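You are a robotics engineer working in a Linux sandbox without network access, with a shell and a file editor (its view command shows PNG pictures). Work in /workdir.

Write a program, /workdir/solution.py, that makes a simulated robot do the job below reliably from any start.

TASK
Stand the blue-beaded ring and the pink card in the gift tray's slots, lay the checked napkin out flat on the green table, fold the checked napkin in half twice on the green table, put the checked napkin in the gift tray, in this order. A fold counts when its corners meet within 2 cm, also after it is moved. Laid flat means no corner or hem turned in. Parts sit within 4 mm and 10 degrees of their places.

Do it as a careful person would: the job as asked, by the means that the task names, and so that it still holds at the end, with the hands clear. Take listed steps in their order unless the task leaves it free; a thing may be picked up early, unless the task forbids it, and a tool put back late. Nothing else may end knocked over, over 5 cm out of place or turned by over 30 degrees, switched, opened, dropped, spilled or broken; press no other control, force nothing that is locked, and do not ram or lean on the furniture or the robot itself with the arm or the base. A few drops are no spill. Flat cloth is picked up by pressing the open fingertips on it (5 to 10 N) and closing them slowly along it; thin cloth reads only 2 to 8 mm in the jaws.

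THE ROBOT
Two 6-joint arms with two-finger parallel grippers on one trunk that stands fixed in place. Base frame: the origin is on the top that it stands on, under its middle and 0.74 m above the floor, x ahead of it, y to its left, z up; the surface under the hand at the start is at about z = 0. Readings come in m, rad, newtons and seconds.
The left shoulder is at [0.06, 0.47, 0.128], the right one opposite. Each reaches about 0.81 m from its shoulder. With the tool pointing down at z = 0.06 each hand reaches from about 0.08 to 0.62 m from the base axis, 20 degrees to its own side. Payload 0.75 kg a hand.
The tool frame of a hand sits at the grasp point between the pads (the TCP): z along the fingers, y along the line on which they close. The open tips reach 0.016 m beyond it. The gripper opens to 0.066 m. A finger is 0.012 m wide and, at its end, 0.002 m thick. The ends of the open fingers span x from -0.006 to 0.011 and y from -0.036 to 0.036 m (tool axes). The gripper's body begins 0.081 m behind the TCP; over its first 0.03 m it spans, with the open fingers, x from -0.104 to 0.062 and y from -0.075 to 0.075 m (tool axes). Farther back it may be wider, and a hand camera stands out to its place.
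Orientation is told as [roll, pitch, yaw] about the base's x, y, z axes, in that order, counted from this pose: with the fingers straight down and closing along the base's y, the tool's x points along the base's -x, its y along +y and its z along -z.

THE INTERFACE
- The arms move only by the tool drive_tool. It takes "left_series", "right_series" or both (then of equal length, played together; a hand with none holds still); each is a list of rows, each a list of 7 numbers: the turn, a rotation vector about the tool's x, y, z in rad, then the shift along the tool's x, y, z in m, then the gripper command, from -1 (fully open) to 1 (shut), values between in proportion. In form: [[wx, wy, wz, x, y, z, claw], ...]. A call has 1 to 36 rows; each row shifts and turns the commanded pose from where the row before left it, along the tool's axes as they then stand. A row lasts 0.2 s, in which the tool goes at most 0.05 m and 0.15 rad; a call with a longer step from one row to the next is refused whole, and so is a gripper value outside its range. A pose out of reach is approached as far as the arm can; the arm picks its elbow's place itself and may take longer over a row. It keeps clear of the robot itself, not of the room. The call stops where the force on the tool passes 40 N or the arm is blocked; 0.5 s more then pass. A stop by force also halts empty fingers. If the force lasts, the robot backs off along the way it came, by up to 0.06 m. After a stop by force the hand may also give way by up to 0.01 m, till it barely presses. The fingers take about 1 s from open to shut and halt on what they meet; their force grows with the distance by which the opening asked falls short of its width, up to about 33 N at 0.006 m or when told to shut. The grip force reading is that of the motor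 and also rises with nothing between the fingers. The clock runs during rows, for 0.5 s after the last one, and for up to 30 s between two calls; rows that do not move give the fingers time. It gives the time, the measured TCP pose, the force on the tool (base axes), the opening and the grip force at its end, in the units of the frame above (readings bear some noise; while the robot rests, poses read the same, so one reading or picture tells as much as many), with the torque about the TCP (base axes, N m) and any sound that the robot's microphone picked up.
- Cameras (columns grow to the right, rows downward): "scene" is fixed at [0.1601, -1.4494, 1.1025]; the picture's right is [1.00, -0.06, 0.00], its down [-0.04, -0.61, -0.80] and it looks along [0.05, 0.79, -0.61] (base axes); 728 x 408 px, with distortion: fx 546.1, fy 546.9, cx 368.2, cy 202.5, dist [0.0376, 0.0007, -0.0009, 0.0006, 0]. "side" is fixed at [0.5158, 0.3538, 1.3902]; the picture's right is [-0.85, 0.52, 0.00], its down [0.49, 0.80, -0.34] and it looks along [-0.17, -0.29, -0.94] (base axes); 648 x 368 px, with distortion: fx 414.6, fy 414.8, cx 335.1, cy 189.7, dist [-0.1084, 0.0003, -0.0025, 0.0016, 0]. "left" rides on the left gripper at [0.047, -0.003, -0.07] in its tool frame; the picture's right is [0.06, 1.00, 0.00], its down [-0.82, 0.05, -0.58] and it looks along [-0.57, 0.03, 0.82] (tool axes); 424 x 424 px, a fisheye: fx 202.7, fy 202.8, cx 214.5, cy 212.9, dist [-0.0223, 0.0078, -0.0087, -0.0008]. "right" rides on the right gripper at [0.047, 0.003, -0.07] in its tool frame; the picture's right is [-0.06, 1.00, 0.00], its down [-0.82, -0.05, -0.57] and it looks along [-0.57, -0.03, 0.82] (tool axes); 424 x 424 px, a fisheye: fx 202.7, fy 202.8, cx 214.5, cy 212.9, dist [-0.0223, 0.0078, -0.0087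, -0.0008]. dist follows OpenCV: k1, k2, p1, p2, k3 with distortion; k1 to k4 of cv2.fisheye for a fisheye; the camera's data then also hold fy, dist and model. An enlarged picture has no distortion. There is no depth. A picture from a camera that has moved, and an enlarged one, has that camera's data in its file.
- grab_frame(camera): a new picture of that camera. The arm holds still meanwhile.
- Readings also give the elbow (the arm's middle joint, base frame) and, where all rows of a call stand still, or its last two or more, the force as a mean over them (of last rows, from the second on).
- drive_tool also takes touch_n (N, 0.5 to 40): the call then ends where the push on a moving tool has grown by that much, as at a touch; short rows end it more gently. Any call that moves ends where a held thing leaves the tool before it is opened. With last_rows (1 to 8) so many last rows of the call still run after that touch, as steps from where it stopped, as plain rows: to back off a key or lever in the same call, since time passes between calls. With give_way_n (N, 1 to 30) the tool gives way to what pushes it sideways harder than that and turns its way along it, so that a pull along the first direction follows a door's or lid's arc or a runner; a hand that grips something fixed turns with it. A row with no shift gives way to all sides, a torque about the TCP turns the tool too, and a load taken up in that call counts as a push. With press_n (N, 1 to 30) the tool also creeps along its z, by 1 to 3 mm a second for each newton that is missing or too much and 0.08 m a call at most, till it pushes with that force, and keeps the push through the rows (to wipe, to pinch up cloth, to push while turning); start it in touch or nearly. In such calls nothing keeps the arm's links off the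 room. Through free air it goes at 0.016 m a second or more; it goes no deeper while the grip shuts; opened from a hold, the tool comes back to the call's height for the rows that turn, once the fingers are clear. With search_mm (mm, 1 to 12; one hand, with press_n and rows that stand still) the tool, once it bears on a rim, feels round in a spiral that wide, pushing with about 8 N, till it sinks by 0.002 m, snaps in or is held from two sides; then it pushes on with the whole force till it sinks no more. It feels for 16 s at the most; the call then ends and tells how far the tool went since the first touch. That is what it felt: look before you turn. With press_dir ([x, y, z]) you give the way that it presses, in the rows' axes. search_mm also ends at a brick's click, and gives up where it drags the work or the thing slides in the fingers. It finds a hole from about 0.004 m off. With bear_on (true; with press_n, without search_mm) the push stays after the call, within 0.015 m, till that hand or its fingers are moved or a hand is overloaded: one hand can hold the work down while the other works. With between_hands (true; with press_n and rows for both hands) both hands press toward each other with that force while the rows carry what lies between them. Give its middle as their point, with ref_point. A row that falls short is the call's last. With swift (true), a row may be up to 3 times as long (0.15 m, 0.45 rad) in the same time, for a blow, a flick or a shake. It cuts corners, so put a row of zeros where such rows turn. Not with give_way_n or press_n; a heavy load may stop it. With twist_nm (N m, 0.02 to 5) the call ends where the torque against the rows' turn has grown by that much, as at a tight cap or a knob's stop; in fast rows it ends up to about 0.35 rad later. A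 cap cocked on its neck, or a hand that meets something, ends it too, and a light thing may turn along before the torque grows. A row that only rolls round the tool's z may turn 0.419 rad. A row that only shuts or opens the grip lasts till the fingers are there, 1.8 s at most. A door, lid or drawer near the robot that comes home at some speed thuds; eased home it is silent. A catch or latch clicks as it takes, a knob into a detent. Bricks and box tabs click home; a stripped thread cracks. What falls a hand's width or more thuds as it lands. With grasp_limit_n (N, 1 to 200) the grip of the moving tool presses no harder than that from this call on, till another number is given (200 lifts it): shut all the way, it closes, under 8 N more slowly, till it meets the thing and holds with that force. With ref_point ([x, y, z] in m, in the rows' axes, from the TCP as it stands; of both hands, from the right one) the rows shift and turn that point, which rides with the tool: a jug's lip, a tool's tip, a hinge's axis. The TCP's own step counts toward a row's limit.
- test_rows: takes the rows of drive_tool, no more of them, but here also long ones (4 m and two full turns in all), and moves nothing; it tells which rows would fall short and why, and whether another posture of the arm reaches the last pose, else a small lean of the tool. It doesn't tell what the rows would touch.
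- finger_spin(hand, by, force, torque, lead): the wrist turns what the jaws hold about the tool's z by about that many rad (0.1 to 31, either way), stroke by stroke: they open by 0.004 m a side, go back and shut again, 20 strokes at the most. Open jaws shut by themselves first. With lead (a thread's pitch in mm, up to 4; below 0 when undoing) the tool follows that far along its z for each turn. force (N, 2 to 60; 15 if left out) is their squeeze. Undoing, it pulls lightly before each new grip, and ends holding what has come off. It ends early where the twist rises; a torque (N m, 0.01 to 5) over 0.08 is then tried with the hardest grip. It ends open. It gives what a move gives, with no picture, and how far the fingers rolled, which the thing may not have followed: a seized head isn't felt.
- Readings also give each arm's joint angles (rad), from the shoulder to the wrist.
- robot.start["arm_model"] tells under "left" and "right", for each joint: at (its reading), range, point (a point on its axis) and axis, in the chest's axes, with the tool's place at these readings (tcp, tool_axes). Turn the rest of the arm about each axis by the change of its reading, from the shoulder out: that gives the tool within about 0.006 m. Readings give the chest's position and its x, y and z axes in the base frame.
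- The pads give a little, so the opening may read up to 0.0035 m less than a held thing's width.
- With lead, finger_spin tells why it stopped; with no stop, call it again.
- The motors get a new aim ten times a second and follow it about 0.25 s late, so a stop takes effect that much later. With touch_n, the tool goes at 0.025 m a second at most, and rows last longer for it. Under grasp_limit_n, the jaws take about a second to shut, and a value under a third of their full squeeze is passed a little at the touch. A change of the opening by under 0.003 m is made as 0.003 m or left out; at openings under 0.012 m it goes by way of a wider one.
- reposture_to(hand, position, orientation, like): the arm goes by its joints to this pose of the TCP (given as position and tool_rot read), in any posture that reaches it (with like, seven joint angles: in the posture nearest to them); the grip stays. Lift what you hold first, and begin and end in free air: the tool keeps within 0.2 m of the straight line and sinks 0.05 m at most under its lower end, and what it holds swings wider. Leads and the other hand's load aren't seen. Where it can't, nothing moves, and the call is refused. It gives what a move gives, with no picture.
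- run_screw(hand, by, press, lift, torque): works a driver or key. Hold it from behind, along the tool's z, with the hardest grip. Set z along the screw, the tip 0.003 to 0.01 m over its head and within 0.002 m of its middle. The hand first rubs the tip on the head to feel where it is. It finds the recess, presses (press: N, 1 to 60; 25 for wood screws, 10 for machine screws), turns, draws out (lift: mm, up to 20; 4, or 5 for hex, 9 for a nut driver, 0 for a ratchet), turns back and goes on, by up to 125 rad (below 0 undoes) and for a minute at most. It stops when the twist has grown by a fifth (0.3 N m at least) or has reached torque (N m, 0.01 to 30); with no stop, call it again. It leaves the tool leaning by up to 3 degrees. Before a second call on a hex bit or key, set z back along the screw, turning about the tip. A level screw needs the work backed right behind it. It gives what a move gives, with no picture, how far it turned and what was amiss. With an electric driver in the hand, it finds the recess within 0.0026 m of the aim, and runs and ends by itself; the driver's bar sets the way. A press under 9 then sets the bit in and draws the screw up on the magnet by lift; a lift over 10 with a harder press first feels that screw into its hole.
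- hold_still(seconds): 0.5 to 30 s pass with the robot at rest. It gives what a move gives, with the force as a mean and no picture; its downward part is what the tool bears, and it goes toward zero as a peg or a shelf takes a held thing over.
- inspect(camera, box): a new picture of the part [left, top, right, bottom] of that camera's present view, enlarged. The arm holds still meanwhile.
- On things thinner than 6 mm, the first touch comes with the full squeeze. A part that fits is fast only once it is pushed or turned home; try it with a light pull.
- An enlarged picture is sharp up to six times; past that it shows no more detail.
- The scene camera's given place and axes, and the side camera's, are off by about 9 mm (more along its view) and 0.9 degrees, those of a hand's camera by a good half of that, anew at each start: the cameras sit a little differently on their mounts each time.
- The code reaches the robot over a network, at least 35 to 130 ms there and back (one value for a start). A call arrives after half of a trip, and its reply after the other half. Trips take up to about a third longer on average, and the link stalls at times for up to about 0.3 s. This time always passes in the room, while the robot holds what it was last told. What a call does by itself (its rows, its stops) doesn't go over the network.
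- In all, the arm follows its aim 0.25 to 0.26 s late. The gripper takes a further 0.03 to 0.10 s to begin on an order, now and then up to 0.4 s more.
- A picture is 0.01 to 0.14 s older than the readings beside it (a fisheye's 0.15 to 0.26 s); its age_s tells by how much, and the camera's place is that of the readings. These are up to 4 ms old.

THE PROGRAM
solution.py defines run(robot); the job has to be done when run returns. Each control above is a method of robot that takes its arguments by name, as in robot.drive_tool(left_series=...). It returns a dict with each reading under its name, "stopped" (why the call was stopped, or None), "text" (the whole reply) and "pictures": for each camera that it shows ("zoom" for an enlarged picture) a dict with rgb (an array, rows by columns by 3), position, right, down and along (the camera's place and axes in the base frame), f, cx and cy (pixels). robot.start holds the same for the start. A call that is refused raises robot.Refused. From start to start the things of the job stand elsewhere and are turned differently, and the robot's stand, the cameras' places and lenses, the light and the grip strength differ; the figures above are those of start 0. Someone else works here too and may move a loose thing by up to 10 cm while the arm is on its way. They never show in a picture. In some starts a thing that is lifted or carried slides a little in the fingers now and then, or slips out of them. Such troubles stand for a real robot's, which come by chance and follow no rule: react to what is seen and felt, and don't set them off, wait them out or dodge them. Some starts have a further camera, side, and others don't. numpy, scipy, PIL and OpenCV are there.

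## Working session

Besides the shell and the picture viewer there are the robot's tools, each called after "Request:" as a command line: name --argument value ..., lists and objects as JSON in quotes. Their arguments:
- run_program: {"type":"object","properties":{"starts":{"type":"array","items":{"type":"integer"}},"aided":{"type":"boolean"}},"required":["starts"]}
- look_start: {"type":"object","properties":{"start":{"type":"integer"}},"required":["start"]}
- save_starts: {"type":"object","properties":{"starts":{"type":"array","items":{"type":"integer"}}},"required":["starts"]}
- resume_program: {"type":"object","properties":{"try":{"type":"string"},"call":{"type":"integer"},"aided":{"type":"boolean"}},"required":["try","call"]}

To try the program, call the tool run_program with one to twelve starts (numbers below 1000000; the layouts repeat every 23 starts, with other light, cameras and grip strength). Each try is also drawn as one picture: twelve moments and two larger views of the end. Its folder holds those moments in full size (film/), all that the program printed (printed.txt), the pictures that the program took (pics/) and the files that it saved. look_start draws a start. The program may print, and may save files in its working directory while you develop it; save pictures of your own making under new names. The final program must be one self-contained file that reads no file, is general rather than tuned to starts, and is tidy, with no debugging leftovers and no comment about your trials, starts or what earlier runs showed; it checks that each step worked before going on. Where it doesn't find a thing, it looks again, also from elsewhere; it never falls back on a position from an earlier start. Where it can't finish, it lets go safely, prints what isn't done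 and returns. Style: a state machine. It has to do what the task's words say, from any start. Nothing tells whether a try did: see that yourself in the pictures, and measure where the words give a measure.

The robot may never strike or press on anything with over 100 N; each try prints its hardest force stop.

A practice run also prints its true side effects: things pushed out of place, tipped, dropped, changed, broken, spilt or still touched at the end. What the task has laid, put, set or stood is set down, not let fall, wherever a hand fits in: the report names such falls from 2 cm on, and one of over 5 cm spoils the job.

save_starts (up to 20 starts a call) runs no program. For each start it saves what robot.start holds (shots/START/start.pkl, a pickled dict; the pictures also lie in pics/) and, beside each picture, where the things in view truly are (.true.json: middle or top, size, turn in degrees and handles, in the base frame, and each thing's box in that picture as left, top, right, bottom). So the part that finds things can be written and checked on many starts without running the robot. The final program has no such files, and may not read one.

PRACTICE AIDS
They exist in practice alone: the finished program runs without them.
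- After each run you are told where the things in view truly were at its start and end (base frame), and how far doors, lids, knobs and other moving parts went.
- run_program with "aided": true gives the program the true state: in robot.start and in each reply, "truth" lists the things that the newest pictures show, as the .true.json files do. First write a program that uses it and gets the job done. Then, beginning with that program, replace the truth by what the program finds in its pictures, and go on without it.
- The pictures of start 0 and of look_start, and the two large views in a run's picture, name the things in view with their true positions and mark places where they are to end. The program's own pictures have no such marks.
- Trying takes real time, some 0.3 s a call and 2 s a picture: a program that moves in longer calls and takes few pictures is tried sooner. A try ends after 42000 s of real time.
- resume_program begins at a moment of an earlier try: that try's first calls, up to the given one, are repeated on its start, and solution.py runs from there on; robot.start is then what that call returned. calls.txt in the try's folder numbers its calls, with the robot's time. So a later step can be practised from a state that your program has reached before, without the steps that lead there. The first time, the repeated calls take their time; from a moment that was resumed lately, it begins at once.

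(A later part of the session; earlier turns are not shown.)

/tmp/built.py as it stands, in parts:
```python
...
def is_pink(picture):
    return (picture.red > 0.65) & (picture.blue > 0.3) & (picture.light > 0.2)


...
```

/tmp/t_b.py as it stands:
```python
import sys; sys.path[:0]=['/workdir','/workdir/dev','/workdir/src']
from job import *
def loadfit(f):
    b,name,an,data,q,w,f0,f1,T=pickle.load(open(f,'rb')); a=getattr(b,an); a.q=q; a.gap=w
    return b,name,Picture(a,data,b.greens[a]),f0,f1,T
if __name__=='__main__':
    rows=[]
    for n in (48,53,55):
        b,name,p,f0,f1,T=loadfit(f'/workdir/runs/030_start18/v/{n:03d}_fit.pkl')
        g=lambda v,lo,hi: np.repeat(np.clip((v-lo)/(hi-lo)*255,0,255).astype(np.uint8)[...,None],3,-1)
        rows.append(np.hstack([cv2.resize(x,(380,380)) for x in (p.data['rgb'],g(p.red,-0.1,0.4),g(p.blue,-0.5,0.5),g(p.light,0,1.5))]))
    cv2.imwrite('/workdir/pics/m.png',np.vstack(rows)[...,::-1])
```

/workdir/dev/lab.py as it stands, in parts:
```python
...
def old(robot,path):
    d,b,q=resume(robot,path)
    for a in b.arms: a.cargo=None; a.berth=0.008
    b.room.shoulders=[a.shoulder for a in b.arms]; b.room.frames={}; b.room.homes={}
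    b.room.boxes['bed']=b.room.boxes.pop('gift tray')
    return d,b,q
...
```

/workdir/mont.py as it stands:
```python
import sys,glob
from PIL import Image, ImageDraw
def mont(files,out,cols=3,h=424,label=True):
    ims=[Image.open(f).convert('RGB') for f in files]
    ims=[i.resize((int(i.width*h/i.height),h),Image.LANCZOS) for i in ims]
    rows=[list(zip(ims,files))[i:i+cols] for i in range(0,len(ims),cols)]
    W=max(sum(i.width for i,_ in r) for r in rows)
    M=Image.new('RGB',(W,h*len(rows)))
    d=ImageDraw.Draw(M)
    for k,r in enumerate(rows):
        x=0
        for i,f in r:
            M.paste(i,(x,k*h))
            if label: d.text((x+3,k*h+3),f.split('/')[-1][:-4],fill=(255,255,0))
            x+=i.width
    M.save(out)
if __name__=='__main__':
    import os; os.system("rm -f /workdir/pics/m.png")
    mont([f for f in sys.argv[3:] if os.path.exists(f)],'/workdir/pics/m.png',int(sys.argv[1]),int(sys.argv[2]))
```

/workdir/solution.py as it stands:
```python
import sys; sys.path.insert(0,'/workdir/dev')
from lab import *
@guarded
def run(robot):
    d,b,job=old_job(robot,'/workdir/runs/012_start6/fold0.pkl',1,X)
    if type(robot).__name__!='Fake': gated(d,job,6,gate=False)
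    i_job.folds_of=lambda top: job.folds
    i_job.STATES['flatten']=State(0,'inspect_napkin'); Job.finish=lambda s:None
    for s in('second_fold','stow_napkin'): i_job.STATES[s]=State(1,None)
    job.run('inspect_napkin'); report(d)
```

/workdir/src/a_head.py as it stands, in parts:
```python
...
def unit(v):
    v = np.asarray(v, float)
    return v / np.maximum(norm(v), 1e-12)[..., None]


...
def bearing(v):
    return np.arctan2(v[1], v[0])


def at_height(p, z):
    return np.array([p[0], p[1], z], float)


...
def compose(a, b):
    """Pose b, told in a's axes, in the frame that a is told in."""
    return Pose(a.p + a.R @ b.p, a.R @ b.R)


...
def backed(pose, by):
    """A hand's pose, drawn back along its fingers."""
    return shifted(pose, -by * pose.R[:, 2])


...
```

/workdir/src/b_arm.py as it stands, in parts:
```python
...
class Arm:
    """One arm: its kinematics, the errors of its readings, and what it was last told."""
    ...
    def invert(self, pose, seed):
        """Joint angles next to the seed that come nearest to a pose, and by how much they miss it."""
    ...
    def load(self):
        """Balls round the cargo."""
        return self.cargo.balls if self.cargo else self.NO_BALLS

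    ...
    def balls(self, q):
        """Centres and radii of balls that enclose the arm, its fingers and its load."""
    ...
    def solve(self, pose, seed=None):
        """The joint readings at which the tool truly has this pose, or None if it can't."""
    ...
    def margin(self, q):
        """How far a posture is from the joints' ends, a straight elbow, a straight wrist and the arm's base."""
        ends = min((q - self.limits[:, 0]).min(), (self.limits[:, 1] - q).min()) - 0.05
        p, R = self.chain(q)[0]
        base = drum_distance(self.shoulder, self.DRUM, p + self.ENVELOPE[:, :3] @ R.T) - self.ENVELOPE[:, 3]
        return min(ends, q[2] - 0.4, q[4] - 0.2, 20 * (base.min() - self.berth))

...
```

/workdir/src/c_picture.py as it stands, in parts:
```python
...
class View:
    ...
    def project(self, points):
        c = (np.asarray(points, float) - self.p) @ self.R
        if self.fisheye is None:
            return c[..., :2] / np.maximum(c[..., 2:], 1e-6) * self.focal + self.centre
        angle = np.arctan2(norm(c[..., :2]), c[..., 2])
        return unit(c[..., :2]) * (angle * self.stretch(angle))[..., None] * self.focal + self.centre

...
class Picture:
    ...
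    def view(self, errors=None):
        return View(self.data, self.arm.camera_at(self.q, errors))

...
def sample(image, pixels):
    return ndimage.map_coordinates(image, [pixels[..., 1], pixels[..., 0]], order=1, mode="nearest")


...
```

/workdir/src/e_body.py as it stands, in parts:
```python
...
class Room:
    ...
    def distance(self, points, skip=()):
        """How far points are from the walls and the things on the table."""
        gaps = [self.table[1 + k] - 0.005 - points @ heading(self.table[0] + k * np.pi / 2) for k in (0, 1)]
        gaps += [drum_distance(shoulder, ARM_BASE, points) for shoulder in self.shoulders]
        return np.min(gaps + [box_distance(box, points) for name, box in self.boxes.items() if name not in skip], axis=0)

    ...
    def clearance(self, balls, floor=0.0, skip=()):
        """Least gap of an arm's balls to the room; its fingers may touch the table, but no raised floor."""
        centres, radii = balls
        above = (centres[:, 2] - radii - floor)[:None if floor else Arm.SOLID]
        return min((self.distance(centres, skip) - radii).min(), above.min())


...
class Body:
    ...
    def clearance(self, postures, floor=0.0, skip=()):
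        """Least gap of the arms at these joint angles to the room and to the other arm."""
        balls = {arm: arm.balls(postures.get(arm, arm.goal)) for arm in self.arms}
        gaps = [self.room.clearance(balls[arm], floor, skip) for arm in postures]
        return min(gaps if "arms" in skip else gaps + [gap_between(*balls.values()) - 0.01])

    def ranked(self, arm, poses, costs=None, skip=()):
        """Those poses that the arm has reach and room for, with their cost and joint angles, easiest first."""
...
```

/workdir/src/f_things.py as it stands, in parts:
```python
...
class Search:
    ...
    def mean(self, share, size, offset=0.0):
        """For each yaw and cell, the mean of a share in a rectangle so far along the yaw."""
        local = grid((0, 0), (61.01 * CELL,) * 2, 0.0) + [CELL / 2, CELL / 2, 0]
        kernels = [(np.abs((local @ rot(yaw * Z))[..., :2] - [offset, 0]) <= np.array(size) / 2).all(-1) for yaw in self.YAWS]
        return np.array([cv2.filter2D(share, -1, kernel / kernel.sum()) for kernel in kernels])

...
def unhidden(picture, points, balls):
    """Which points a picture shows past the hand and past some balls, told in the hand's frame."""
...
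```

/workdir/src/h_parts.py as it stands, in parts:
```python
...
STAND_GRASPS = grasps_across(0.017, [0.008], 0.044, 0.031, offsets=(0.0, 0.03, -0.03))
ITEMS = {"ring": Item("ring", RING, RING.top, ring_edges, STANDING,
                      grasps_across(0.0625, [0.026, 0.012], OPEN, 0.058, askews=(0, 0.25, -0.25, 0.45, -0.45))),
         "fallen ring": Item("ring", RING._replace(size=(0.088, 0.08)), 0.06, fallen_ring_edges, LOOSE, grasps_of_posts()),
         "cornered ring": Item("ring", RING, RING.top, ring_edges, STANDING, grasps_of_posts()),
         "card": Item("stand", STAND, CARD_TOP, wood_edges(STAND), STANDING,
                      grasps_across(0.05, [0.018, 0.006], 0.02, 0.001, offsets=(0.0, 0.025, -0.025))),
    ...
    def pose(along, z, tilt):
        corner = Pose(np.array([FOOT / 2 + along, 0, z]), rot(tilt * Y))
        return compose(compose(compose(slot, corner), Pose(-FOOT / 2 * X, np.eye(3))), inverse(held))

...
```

View /workdir/pics/m.png

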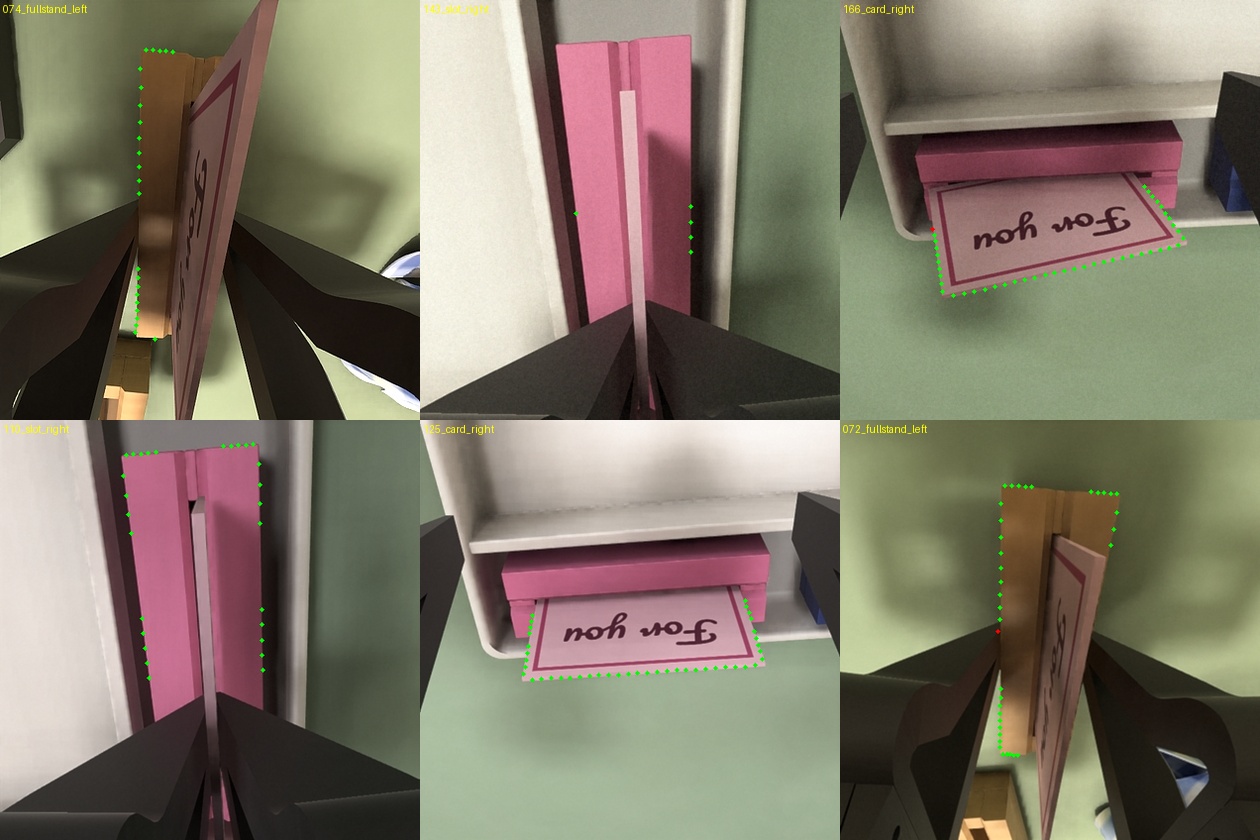

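```bash
cd /workdir; grep -n "def is_pink" -A3 src/*.py; grep -n "def is_navy" -A3 src/*.py; sed -n 1,127p src/c_picture.py | grep -n "class Picture" -A32; cat > /tmp/t_p.py <<'E'
import sys; sys.path[:0]=['/tmp']
from t_b import *
import glob
for f in sorted(glob.glob('/workdir/runs/0[23][0-9]_start*/v/*_slot_right.png')):
    try: b,name,p,f0,f1,T=loadfit(f.replace('_slot_right.png','_fit.pkl'))
    except Exception as e: continue
    pink=f0.p[1]<T['gift tray']['centre'][1]
    v=p.view(); pts=f0.p+np.array([[x,y,0.0305] for x in np.linspace(-0.04,0.04,9) for y in(-0.011,0.011)])@f0.R.T
    ok=unhidden(p,pts,Arm.NO_BALLS); px=v.project(pts[ok])
    rgb=np.stack([sample(p.rgb[...,k],px) for k in range(3)],-1)
    if pink: print(f[14:34],np.median(rgb,0).round(2),'red %.2f blue %.2f light %.2f'%tuple(np.median(sample(x,px)) for x in(p.red,p.blue,p.light)),'pass %.2f'%sample(is_pink(p)*1.0,px).mean())
E
python /tmp/t_p.py
```

```text
src/d_calib.py:81:def is_pink(picture):
src/d_calib.py-82-    return (picture.red > 0.65) & (picture.blue > 0.3) & (picture.light > 0.2)
src/d_calib.py-83-
src/d_calib.py-84-
src/d_calib.py:77:def is_navy(picture):
src/d_calib.py-78-    return (picture.blue > 0.6) & (picture.light < 0.7) & (picture.light > 0.15)
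src/d_calib.py-79-
src/d_calib.py-80-
41:class Picture:
42-    """A hand camera's picture, its colours told relative to the green of the table."""
43-
44-    def __init__(self, arm, data, green=None):
45-        self.arm, self.data, self.width = arm, data, arm.gap
46-        self.q = arm.joints_of(compose(camera_pose(data), inverse(arm.mount)), arm.q)
47-        rgb = ndimage.gaussian_filter(data["rgb"].astype(np.float32), (0.7, 0.7, 0)) + 2
48-        self.green = table_green(rgb) if green is None else green
49-        self.rgb = rgb / self.green.astype(np.float32)
50-        self.light = self.rgb[..., 1]
51-        self.red = np.log(self.rgb[..., 0] / self.light)
52-        self.blue = np.log(self.rgb[..., 2] / self.light)
53-
54-    def view(self, errors=None):
55-        return View(self.data, self.arm.camera_at(self.q, errors))
56-
57-    def view_from_tool(self, errors=None):
58-        return View(self.data, self.arm.mount_with(self.arm.errors if errors is None else errors))
59-
60-    def shows(self, pixels):
61-        height, width = self.light.shape
62-        inside = (pixels > 3).all(-1) & (pixels < [width - 4, height - 4]).all(-1)
63-        if self.data.get("model") == "fisheye":
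64-            inside &= norm(pixels - [self.data["cx"], self.data["cy"]]) < 0.485 * width
65-        return inside
66-
67-
68-def table_green(rgb):
69-    rgb = rgb[::3, ::3].reshape(-1, 3)
70-    red, blue = np.log(rgb[:, 0] / rgb[:, 1]), np.log(rgb[:, 2] / rgb[:, 1])
71-    green = (rgb[:, 1] > 70) & (blue < -0.1) & (blue > -0.48) & (red > -0.25) & (red < -0.45 * blue - 0.1)
72-    return np.median(rgb[green if green.any() else slice(None)], axis=0)
73-
031_start18/v/092_sl [1.19 0.6  0.9 ] red 0.68 blue 0.40 light 0.60 pass 0.91
031_start6/v/085_slo [1.27 0.65 0.98] red 0.68 blue 0.41 light 0.65 pass 0.89
032_start23/v/075_sl [1.17 0.57 0.85] red 0.71 blue 0.38 light 0.57 pass 1.00
032_start27/v/107_sl [1.28 0.64 0.94] red 0.70 blue 0.38 light 0.64 pass 1.00
032_start30/v/143_sl [1.26 0.66 0.99] red 0.65 blue 0.39 light 0.66 pass 0.42
032_start30/v/150_sl [0.74 0.34 0.5 ] red 0.78 blue 0.39 light 0.34 pass 0.78
032_start32/v/086_sl [1.1  0.56 0.84] red 0.68 blue 0.40 light 0.56 pass 0.80
032_start34/v/103_sl [1.16 0.67 0.93] red 0.55 blue 0.33 light 0.67 pass 0.50
032_start36/v/073_sl [1.46 0.76 1.13] red 0.66 blue 0.39 light 0.76 pass 0.68
032_start37/v/096_sl [1.41 0.74 1.12] red 0.65 blue 0.40 light 0.74 pass 0.75
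032_start39/v/115_sl [1.21 0.58 0.89] red 0.74 blue 0.41 light 0.58 pass 1.00
032_start41/v/110_sl [1.22 0.62 0.94] red 0.69 blue 0.41 light 0.62 pass 1.00
032_start43/v/112_sl [1.46 0.76 1.13] red 0.65 blue 0.38 light 0.76 pass 0.50
032_start44/v/101_sl [1.26 0.64 0.97] red 0.68 blue 0.40 light 0.64 pass 0.75
032_start45/v/091_sl [1.39 0.69 1.06] red 0.70 blue 0.43 light 0.69 pass 1.00
```

```bash
cd /workdir; cat > /tmp/t_h.py <<'E'
import sys; sys.path[:0]=['/workdir','/workdir/dev','/workdir/src']
from job import *
import h_parts
n,start,T,job,st=pickle.load(open('/workdir/runs/032_start39/c129.pkl','rb')); b=job.body; room=b.room; L=b.left
home=room.homes['stand']; print(home.p,np.degrees(bearing(home.R[:,0])),L.shoulder,L.berth,L.errors[6:9])
out=unit(at_height(home.p-L.shoulder,0))
L.width=0.044
for r in (0.024,0.034,0.04,0.045,0.05,0.06):
    res=[]
    for ang in np.arange(-3,4)*0.4:
        for turn in(0,0.3,-0.3):
            g=Pose(home.p+r*rot(ang*Z)@out+0.012*Z,rot(turn*Z)@home.R)
            ok=[gr for gr in STAND_GRASPS if compose(g,gr.pose).R[2,2]<-0.55 and b.ranked(L,[compose(g,gr.pose)],skip=['stand','napkin','bed'])]
            if ok: res.append((round(ang,1),turn,len(ok)))
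    print(r,res)
E
python /tmp/t_h.py
```

```text
[0.182  0.4143 0.    ] 56.69246345761097 [0.0605 0.47   0.1279] 0.008 [-0.0001  0.0009  0.0012]
0.024 [(np.float64(-1.2), 0.3, 1), (np.float64(-0.8), 0.3, 4), (np.float64(-0.8), -0.3, 7), (np.float64(-0.4), 0.3, 7), (np.float64(-0.4), -0.3, 15), (np.float64(0.0), 0.3, 4), (np.float64(0.0), -0.3, 20), (np.float64(0.4), 0, 2), (np.float64(0.4), -0.3, 22), (np.float64(0.8), 0, 1), (np.float64(0.8), -0.3, 19), (np.float64(1.2), -0.3, 16)]
0.034 [(np.float64(-1.2), 0.3, 6), (np.float64(-0.8), 0.3, 12), (np.float64(-0.8), -0.3, 13), (np.float64(-0.4), 0.3, 14), (np.float64(-0.4), -0.3, 26), (np.float64(0.0), 0, 11), (np.float64(0.0), 0.3, 13), (np.float64(0.0), -0.3, 36), (np.float64(0.4), 0, 15), (np.float64(0.4), 0.3, 3), (np.float64(0.4), -0.3, 38), (np.float64(0.8), 0, 10), (np.float64(0.8), -0.3, 32), (np.float64(1.2), 0, 2), (np.float64(1.2), -0.3, 25)]
0.04 [(np.float64(-0.8), 0.3, 18), (np.float64(-0.8), -0.3, 17), (np.float64(-0.4), 0, 5), (np.float64(-0.4), 0.3, 21), (np.float64(-0.4), -0.3, 36), (np.float64(0.0), 0, 20), (np.float64(0.0), 0.3, 18), (np.float64(0.0), -0.3, 45), (np.float64(0.4), 0, 25), (np.float64(0.4), 0.3, 8), (np.float64(0.4), -0.3, 47), (np.float64(0.8), 0, 15), (np.float64(0.8), -0.3, 42), (np.float64(1.2), 0, 6), (np.float64(1.2), -0.3, 30)]
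0.045 [(np.float64(-1.2), 0.3, 1), (np.float64(-0.8), 0.3, 9), (np.float64(-0.8), -0.3, 20), (np.float64(-0.4), 0, 21), (np.float64(-0.4), 0.3, 33), (np.float64(-0.4), -0.3, 47), (np.float64(0.0), 0, 37), (np.float64(0.0), 0.3, 31), (np.float64(0.0), -0.3, 54), (np.float64(0.4), 0, 37), (np.float64(0.4), 0.3, 13), (np.float64(0.4), -0.3, 52), (np.float64(0.8), 0, 24), (np.float64(0.8), -0.3, 47), (np.float64(1.2), 0, 10), (np.float64(1.2), -0.3, 36)]
0.05 [(np.float64(-1.2), 0.3, 3), (np.float64(-1.2), -0.3, 1), (np.float64(-0.8), 0.3, 11), (np.float64(-0.8), -0.3, 27), (np.float64(-0.4), 0, 41), (np.float64(-0.4), 0.3, 42), (np.float64(-0.4), -0.3, 55), (np.float64(0.0), 0, 83), (np.float64(0.0), 0.3, 46), (np.float64(0.0), -0.3, 59), (np.float64(0.4), 0, 52), (np.float64(0.4), 0.3, 33), (np.float64(0.4), -0.3, 57), (np.float64(0.8), 0, 32), (np.float64(0.8), 0.3, 1), (np.float64(0.8), -0.3, 51), (np.float64(1.2), 0, 13), (np.float64(1.2), -0.3, 42)]
0.06 [(np.float64(-1.2), 0.3, 8), (np.float64(-1.2), -0.3, 3), (np.float64(-0.8), 0, 15), (np.float64(-0.8), 0.3, 19), (np.float64(-0.8), -0.3, 50), (np.float64(-0.4), 0, 83), (np.float64(-0.4), 0.3, 72), (np.float64(-0.4), -0.3, 74), (np.float64(0.0), 0, 116), (np.float64(0.0), 0.3, 110), (np.float64(0.0), -0.3, 89), (np.float64(0.4), 0, 105), (np.float64(0.4), 0.3, 105), (np.float64(0.4), -0.3, 69), (np.float64(0.8), 0, 49), (np.float64(0.8), 0.3, 33), (np.float64(0.8), -0.3, 59), (np.float64(1.2), 0, 22), (np.float64(1.2), -0.3, 47)]
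```

```bash
cd /workdir; ls runs/032_start27/*.pkl | tr '\n' ' '; cat > /tmp/t_h.py <<'E'
import sys; sys.path[:0]=['/workdir','/workdir/dev','/workdir/src','/tmp']
from t_b import *
import h_parts
for f in ('152','072'):
    b,name,p,f0,f1,T=loadfit('/workdir/runs/032_start27/v/%s_fit.pkl'%f); L=b.left; room=b.room
    print(f,L.pose.p,L.q.round(2),L.limits.T.round(2),'margin',L.margin(L.q),{k:(v.centre.round(3),round(v.yaw,2),v.size,v.top) for k,v in room.boxes.items() if k in('stand','block','napkin')})
    L.cargo=None; L.width=0.052; q=L.goal
    for by in np.arange(0,0.12,0.01):
        P=backed(L.aim,by); q2,miss=L.invert(P,q); s=L.solve(P,q)
        q=q2; c,r=L.balls(q)
        print(round(by,2),P.p.round(3),s is not None,'margin %.3f'%L.margin(q),q.round(2),'clear %.4f'%b.clearance({L:q},skip=[ITEMS[name].place,'napkin','bed','slots']),np.argmin(room.distance(c,[ITEMS[name].place,'napkin'])-r))
E
python /tmp/t_h.py
```

```text
runs/032_start27/c000.pkl runs/032_start27/c026.pkl runs/032_start27/c041.pkl runs/032_start27/c065.pkl runs/032_start27/c077.pkl runs/032_start27/c098.pkl runs/032_start27/c121.pkl runs/032_start27/c136.pkl runs/032_start27/c156.pkl runs/032_start27/c166.pkl runs/032_start27/c183.pkl runs/032_start27/c200.pkl runs/032_start27/c217.pkl runs/032_start27/c233.pkl runs/032_start27/c250.pkl runs/032_start27/c267.pkl runs/032_start27/c283.pkl runs/032_start27/c299.pkl runs/032_start27/c324.pkl 152 [0.1794 0.2938 0.0214] [ 1.01 -0.17  2.48 -0.04  0.92 -0.56] [[-3.05 -1.82  0.03 -3.05 -1.83 -3.05]
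 [ 3.05  1.22  3.11  3.05  2.2   3.05]] margin 0.5816136288573157 {'napkin': (array([0.39 , 0.235, 0.   ]), np.float64(0.48), (0.20021377503871918, 0.19413644075393677), 0.08), 'stand': (array([0.274, 0.364, 0.   ]), np.float64(1.38), (0.099, 0.031), np.float64(0.02782610774725232))}
0.0 [0.18  0.294 0.022] True margin 0.588 [ 1.02 -0.18  2.47 -0.05  0.92 -0.51] clear 0.0138 3
0.01 [0.18  0.293 0.032] True margin 0.607 [ 1.02 -0.2   2.45 -0.05  0.97 -0.51] clear 0.0072 3
0.02 [0.18  0.292 0.042] True margin 0.626 [ 1.02 -0.23  2.43 -0.04  1.01 -0.51] clear 0.0012 3
0.03 [0.18  0.291 0.051] True margin 0.646 [ 1.02 -0.25  2.41 -0.04  1.05 -0.51] clear -0.0044 3
0.04 [0.18  0.291 0.061] True margin 0.668 [ 1.02 -0.27  2.39 -0.04  1.09 -0.52] clear -0.0095 3
0.05 [0.18  0.29  0.071] True margin 0.690 [ 1.03 -0.29  2.37 -0.04  1.13 -0.52] clear -0.0141 3
0.06 [0.181 0.289 0.081] True margin 0.714 [ 1.03 -0.3   2.34 -0.04  1.17 -0.52] clear -0.0183 3
0.07 [0.181 0.288 0.091] True margin 0.738 [ 1.03 -0.32  2.32 -0.04  1.21 -0.52] clear -0.0221 3
0.08 [0.181 0.288 0.101] True margin 0.763 [ 1.03 -0.33  2.29 -0.04  1.25 -0.52] clear -0.0254 3
0.09 [0.181 0.287 0.111] True margin 0.789 [ 1.03 -0.34  2.27 -0.04  1.28 -0.52] clear -0.0283 3
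0.1 [0.181 0.286 0.121] True margin 0.816 [ 1.03 -0.35  2.24 -0.04  1.32 -0.52] clear -0.0309 3
0.11 [0.181 0.285 0.131] True margin 0.791 [ 1.04 -0.36  2.21 -0.04  1.36 -0.52] clear -0.0331 3
072 [0.2613 0.3664 0.0103] [ 0.56 -0.13  2.48 -0.1   0.83 -1.17] [[-3.05 -1.82  0.03 -3.05 -1.83 -3.05]
 [ 3.05  1.22  3.11  3.05  2.2   3.05]] margin 0.57211663389072 {'stand': (array([0.261, 0.365, 0.   ]), np.float64(1.37), (0.099, 0.031), np.float64(0.06941498768366615)), 'block': (array([0.216, 0.224, 0.   ]), np.float64(1.57), (0.099, 0.037), np.float64(0.03)), 'napkin': (array([0.39 , 0.235, 0.   ]), np.float64(0.48), (0.20021377503871918, 0.19413644075393677), 0.08)}
0.0 [0.262 0.366 0.011] True margin 0.577 [ 0.56 -0.14  2.48 -0.1   0.83 -1.14] clear 0.0364 3
0.01 [0.261 0.365 0.021] True margin 0.593 [ 0.56 -0.17  2.46 -0.1   0.88 -1.15] clear 0.0317 3
0.02 [0.261 0.365 0.031] True margin 0.609 [ 0.57 -0.2   2.45 -0.09  0.92 -1.15] clear 0.0272 3
0.03 [0.261 0.364 0.041] True margin 0.627 [ 0.57 -0.22  2.43 -0.09  0.96 -1.15] clear 0.0230 3
0.04 [0.261 0.363 0.051] True margin 0.646 [ 0.57 -0.25  2.41 -0.09  1.   -1.15] clear 0.0190 3
0.05 [0.261 0.362 0.061] True margin 0.666 [ 0.58 -0.27  2.39 -0.08  1.05 -1.15] clear 0.0154 3
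0.06 [0.26  0.362 0.071] True margin 0.687 [ 0.58 -0.29  2.37 -0.08  1.09 -1.15] clear 0.0120 3
0.07 [0.26  0.361 0.081] True margin 0.709 [ 0.58 -0.3   2.35 -0.08  1.13 -1.15] clear 0.0088 3
0.08 [0.26 0.36 0.09] True margin 0.732 [ 0.58 -0.32  2.32 -0.08  1.16 -1.15] clear 0.0060 3
0.09 [0.26  0.359 0.1  ] True margin 0.756 [ 0.59 -0.33  2.3  -0.08  1.2  -1.15] clear 0.0034 3
0.1 [0.26  0.359 0.11 ] True margin 0.781 [ 0.59 -0.35  2.28 -0.08  1.24 -1.16] clear 0.0010 3
0.11 [0.26  0.358 0.12 ] True margin 0.807 [ 0.59 -0.36  2.25 -0.08  1.28 -1.15] clear -0.0011 3
```

```bash
cd /workdir; ls runs/042_start37 runs/042_start37/v; cat runs/042_start37/out.txt; for r in 034 035 036 037 038 039 040 041; do echo "## $r"; cut -c1-200 runs/${r}_start37/out.txt | head -14; done
```

```text
runs/042_start37:
calls.txt
film
film.png
out.txt
pics
printed.txt
solution.py
v

runs/042_start37/v:
285_pull_right.png
290_end_right.png
shut [ 470 -141    2] corner [ 470 -142    1] rel [ 1 -1 -1] 0.0038 lag [ 3 -4  1] [-2. -1.  8.] 0.97
up [ 471 -143    6] corner [ 473 -147    0] rel [ 4 -1 -6] 0.0018 lag [ 2 -1  5] [-2.  0. -5.] 0.95
pull [ 477 -148   10] corner [ 479 -154    1] rel [ 6 -2 -9] 0.0018 lag [ 2 -2  1] [-10.  -7.  -1.] 0.97
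pull [ 481 -153    9] corner [ 484 -158    1] rel [ 6 -2 -8] 0.0018 lag [ 3 -3  2] [-11.  -7.   0.] 0.96
pull [ 486 -156   10] corner [ 489 -162    1] rel [ 7 -2 -9] 0.0018 lag [ 4 -6  1] [-12.  -5.  -0.] 0.95
open [ 483 -151    8] corner [ 492 -162    1] rel [15 -2 -7] 0.0199 lag [  8 -11   3] [4. 3. 0.] 0.94
end [ 489 -162   25] corner [ 491 -161    1] rel [  0   2 -24] 0.0199 lag [1 1 5] [-1. -0. -4.] 0.94
## 034
[ 493 -160    2] [ 473 -146    1]
shut [ 438 -107    2] corner [ 465 -121    1] dist 31 0.0018
up [ 438 -106   76] corner [ 431 -103   32] dist 44 0.0018
shake0 [ 440 -104   88] corner [ 434 -100   44] dist 45 0.0018
shake1 [ 437 -103   84] corner [ 432 -100   40] dist 45 0.0018
## 035
down [ 476 -144    2] corner [ 473 -147    0] rel [ 0 -4 -2] 0.0 f12
slid [ 460 -129    3] corner [ 458 -132    0] rel [ 0 -4 -3] 0.0 f4
slid [ 484 -152    3] corner [ 482 -155    0] rel [ 1 -4 -3] 0.0 f6
end [ 486 -155   27] corner [ 479 -154    1] rel [ -6  -4 -26] 0.0 f-5
## 036
down [ 474 -144    2] corner [ 473 -147    1] rel [ 2 -3 -1] 0.0399 f11
shut [ 471 -139    2] corner [ 469 -141    1] rel [ 0 -3 -1] 0.0032 f11
up [ 472 -142   26] corner [ 470 -145   25] rel [ 0 -3 -1] 0.0018 f-5
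down [ 481 -149    2] corner [ 479 -151    1] rel [ 0 -2 -1] 0.0018 f11
FAIL NoWay('no way through [[0.5, -0.17, 0.0]]') plan:125<follow:133<move:136<open_along:108<run:17
## 037
down [ 464 -132    4] corner [ 473 -147    1] rel [17 -4 -3] 0.036 f13
shut [ 464 -132    4] corner [ 475 -146    1] rel [17 -2 -3] 0.0018 f12
up [ 464 -133   37] corner [ 476 -147    1] rel [ 18  -1 -36] 0.0 f-4
open [ 464 -132    4] corner [ 472 -164    1] rel [ 28 -17  -3] 0.0493 f6
end [ 463 -133   27] corner [ 472 -164    1] rel [ 28 -16 -26] 0.05 f-5
## 038
down [ 439 -108    2] corner [ 473 -146    1] rel [51 -4 -1] 0.0458 f13
shut [ 439 -107    2] corner [ 462 -119    1] rel [25  8 -1] 0.0021 f7
up [ 438 -107   44] corner [ 441 -114    1] rel [  6  -3 -43] 0.0021 f-5
low [425 -93   5] corner [ 450 -115    1] rel [33  1 -4] 0.0021 f3
open [ 453 -120    3] corner [ 490 -160    1] rel [55 -3 -2] 0.0455 f6
end [ 455 -123   25] corner [ 491 -160    1] rel [ 52  -1 -24] 0.0455 f-4
## 039
[-0.6213  0.3009  0.6528]
0.7979177248570856 [ 0.7803  0.7203  1.1736 -0.0258  1.2494 -0.0114]
shut [ 435 -104    2] corner [ 458 -126    1] rel [  0 -32   1] 0.0028
a [360 -80 127] corner [355 -84  86] rel [ 3 -5 41] 0.0018
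b [360 -79 129] corner [352 -85  89] rel [  0 -10  40] 0.0018
## 040
down [ 470 -143    2] corner [ 473 -148    0] rel [ 5 -1 -2] 0.0 f20 0.98
up [ 470 -143   18] corner [ 471 -149    1] rel [  5  -4 -17] 0.0 f-4 0.98
down [ 463 -139    2] corner [ 470 -149    0] rel [11 -2 -2] 0.0 f26 0.98
up [ 465 -137   12] corner [ 471 -149    1] rel [ 12  -5 -11] 0.0 f-5 0.97
down [ 462 -135    2] corner [ 471 -149    1] rel [16 -3 -1] 0.0 f22 0.97
up [ 462 -134   16] corner [ 471 -149    1] rel [ 17  -4 -15] 0.0 f-4 0.97
## 041
down [ 471 -144    2] corner [ 473 -147    0] rel [ 3 -1 -2] 0.028 f12 0.98
shut [ 471 -142    2] corner [ 471 -143    0] rel [ 1  0 -2] 0.0024 f10 0.97
up [ 470 -143   26] corner [ 470 -144   18] rel [ 1 -1 -8] 0.0021 f-5 0.96
open [ 471 -142   29] corner [ 477 -151    1] rel [ 10  -2 -28] 0.0297 f-3 0.98
end [ 471 -143   36] corner [ 477 -151    1] rel [ 10  -2 -35] 0.0297 f-5 0.98
down [ 474 -152    3] corner [ 477 -151    1] rel [ 1  3 -2] 0.0399 f16 0.98
shut [ 471 -148    3] corner [ 474 -145    1] rel [ 0  4 -2] 0.0018 f9 0.97
up [ 473 -153   16] corner [ 476 -150   14] rel [ 1  4 -2] 0.0018 f-5 0.97
over [ 445 -123    9] corner [ 448 -121    6] rel [ 1  4 -3] 0.0018 f-0 0.93
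open [ 444 -124    7] corner [ 453 -127    7] rel [9 4 0] 0.0301 f-1 0.94
end [ 444 -124   25] corner [ 453 -127    7] rel [  9   5 -18] 0.0301 f-5 0.94
```

```bash
cd /workdir; cat runs/042_start37/solution.py runs/038_start37/solution.py; python mont.py 4 380 runs/042_start37/v/*.png runs/038_start37/v/*.png runs/032_start37/v/268_top.png
```

```text
import sys; sys.path.insert(0,'/workdir/dev')
from lab import *
@guarded
def run(robot):
    k=runno()-42
    d,job,_=go_on(robot,'/workdir/runs/032_start37/c268.pkl'); b=job.body; L,R=b.arms; HOOK[0]=lambda *a:None
    q,dev=job.top.quad(); c=q[np.argmax(q@[1,-1,0])]; out=unit(c-q.mean(0)); side=np.cross(Z,out)
    def st(tag,pic=False):
        C=corners(d); print(tag,mm(R.pose.p),'corner',mm(C[1]),'rel',mm([(C[1]-R.pose.p)@v for v in(out,side,Z)]),R.gap,'lag',mm(R.aim.p-R.pose.p),R.force.round(),d.truth['checked napkin']['lies_open'])
        if pic: keep(d,tag,b.zoom(R,at_height(C[1],0),0.035))
        return C[1]
    ch={R:[x for x in pinch_choices(b,R,Grip(c-0.025*out-0.003*side,bearing(out)),[0])],L:pinch_choices(b,L,Grip(c-0.22*out,bearing(out)))}
    for cost,pair in compatible(b,ch):
        if R.solve(shifted(pair[R].pose,0.03*out)) is not None: break
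    P={a:x.pose for a,x in pair.items()}
    down(b,P,0.04,4); b.bear_down([L],14); b.grip({R:0.0},pace=0.006); st('shut'); rise(b,[R],0.008,0.004); st('up')
    for i in range(3): slide(b,R,0.008*out,0.004); st('pull',i==2)
    b.grip({R:0.02}); st('open'); rise(b,[R,L],0.02,0.015); st('end',True)
import sys; sys.path.insert(0,'/workdir/dev')
from lab import *
@guarded
def run(robot):
    k=runno()-35
    d,job,_=go_on(robot,'/workdir/runs/032_start37/c268.pkl'); b=job.body; L,R=b.arms; HOOK[0]=lambda *a:None
    q,dev=job.top.quad(); c=q[np.argmax(q@[1,-1,0])]; out=unit(c-q.mean(0)); side=np.cross(Z,out)
    def st(tag):
        C=corners(d); print(tag,mm(R.pose.p),'corner',mm(C[1]),'rel',mm([(C[1]-R.pose.p)@v for v in(out,side,Z)]),R.gap,'f%.0f'%R.force[2])
    P=lambda inset,across: pinch_choices(b,R,Grip(c-inset*out,across),[0])[0].pose
    if k==0:
        down(b,{R:P(0.024,bearing(out))},0.0,6); st('down')
        for by in(-0.025*out,0.04*out): slide(b,R,by); st('slid')
        rise(b,[R],0.03,0.015)
    if k==1:
        down(b,{R:P(0.025,bearing(out))},0.04,4); st('down'); b.grip({R:0.0},pace=0.006); st('shut'); rise(b,[R],0.03,0.008); st('up')
        slide(b,R,0.01*out-0.028*Z); b.bear_down([R],4); st('down'); open_along(b,[R],out,0.01,0.04); st('open'); rise(b,[R],0.03,0.015)
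    if k==2:
        down(b,{R:P(0.04,bearing(side))},0.036,4); st('down'); b.grip({R:0.0},pace=0.006); st('shut'); rise(b,[R],0.04,0.008); st('up')
        slide(b,R,-0.038*Z); b.bear_down([R],4); b.grip({R:0.05},pace=0.008); st('open'); rise(b,[R],0.03,0.015)
    if k==3:
        down(b,{R:P(0.075,bearing(out))},0.046,4); st('down'); b.grip({R:0.0},pace=0.006); st('shut'); rise(b,[R],0.018); rise(b,[R],0.03,0.02); st('up')
        slide(b,R,0.02*out); slide(b,R,-0.046*Z-0.04*out); st('low'); b.bear_down([R],4); open_along(b,[R],out,0.02,0.046); st('open'); rise(b,[R],0.03,0.015)
    st('end'); close_look(d,b,R,c,out,'close',0.06)
```

View /workdir/pics/m.png

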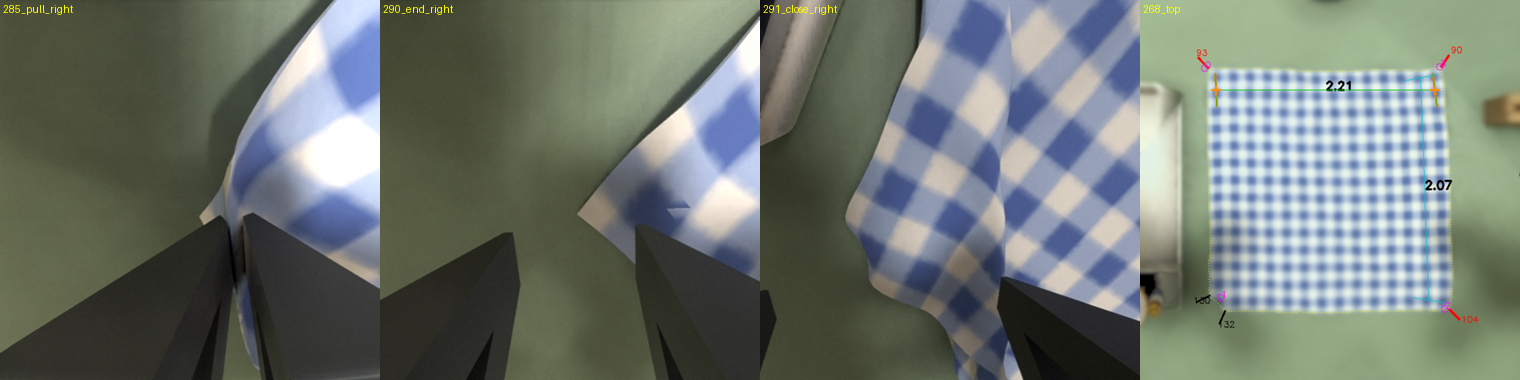

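```bash
cd /workdir; F=$(for s in 23 32 34 37 39 41 43 44; do grep NAP runs/032_start$s/out.txt | awk -v s=$s '{for(i=1;i<=NF;i++) if($i=="open" && $(i+1)>=0.86) printf "runs/032_start%s/v/%03d_top.png ", s,$1}'; done); echo $F | wc -w; python mont.py 8 235 $F
```

```text
33
```

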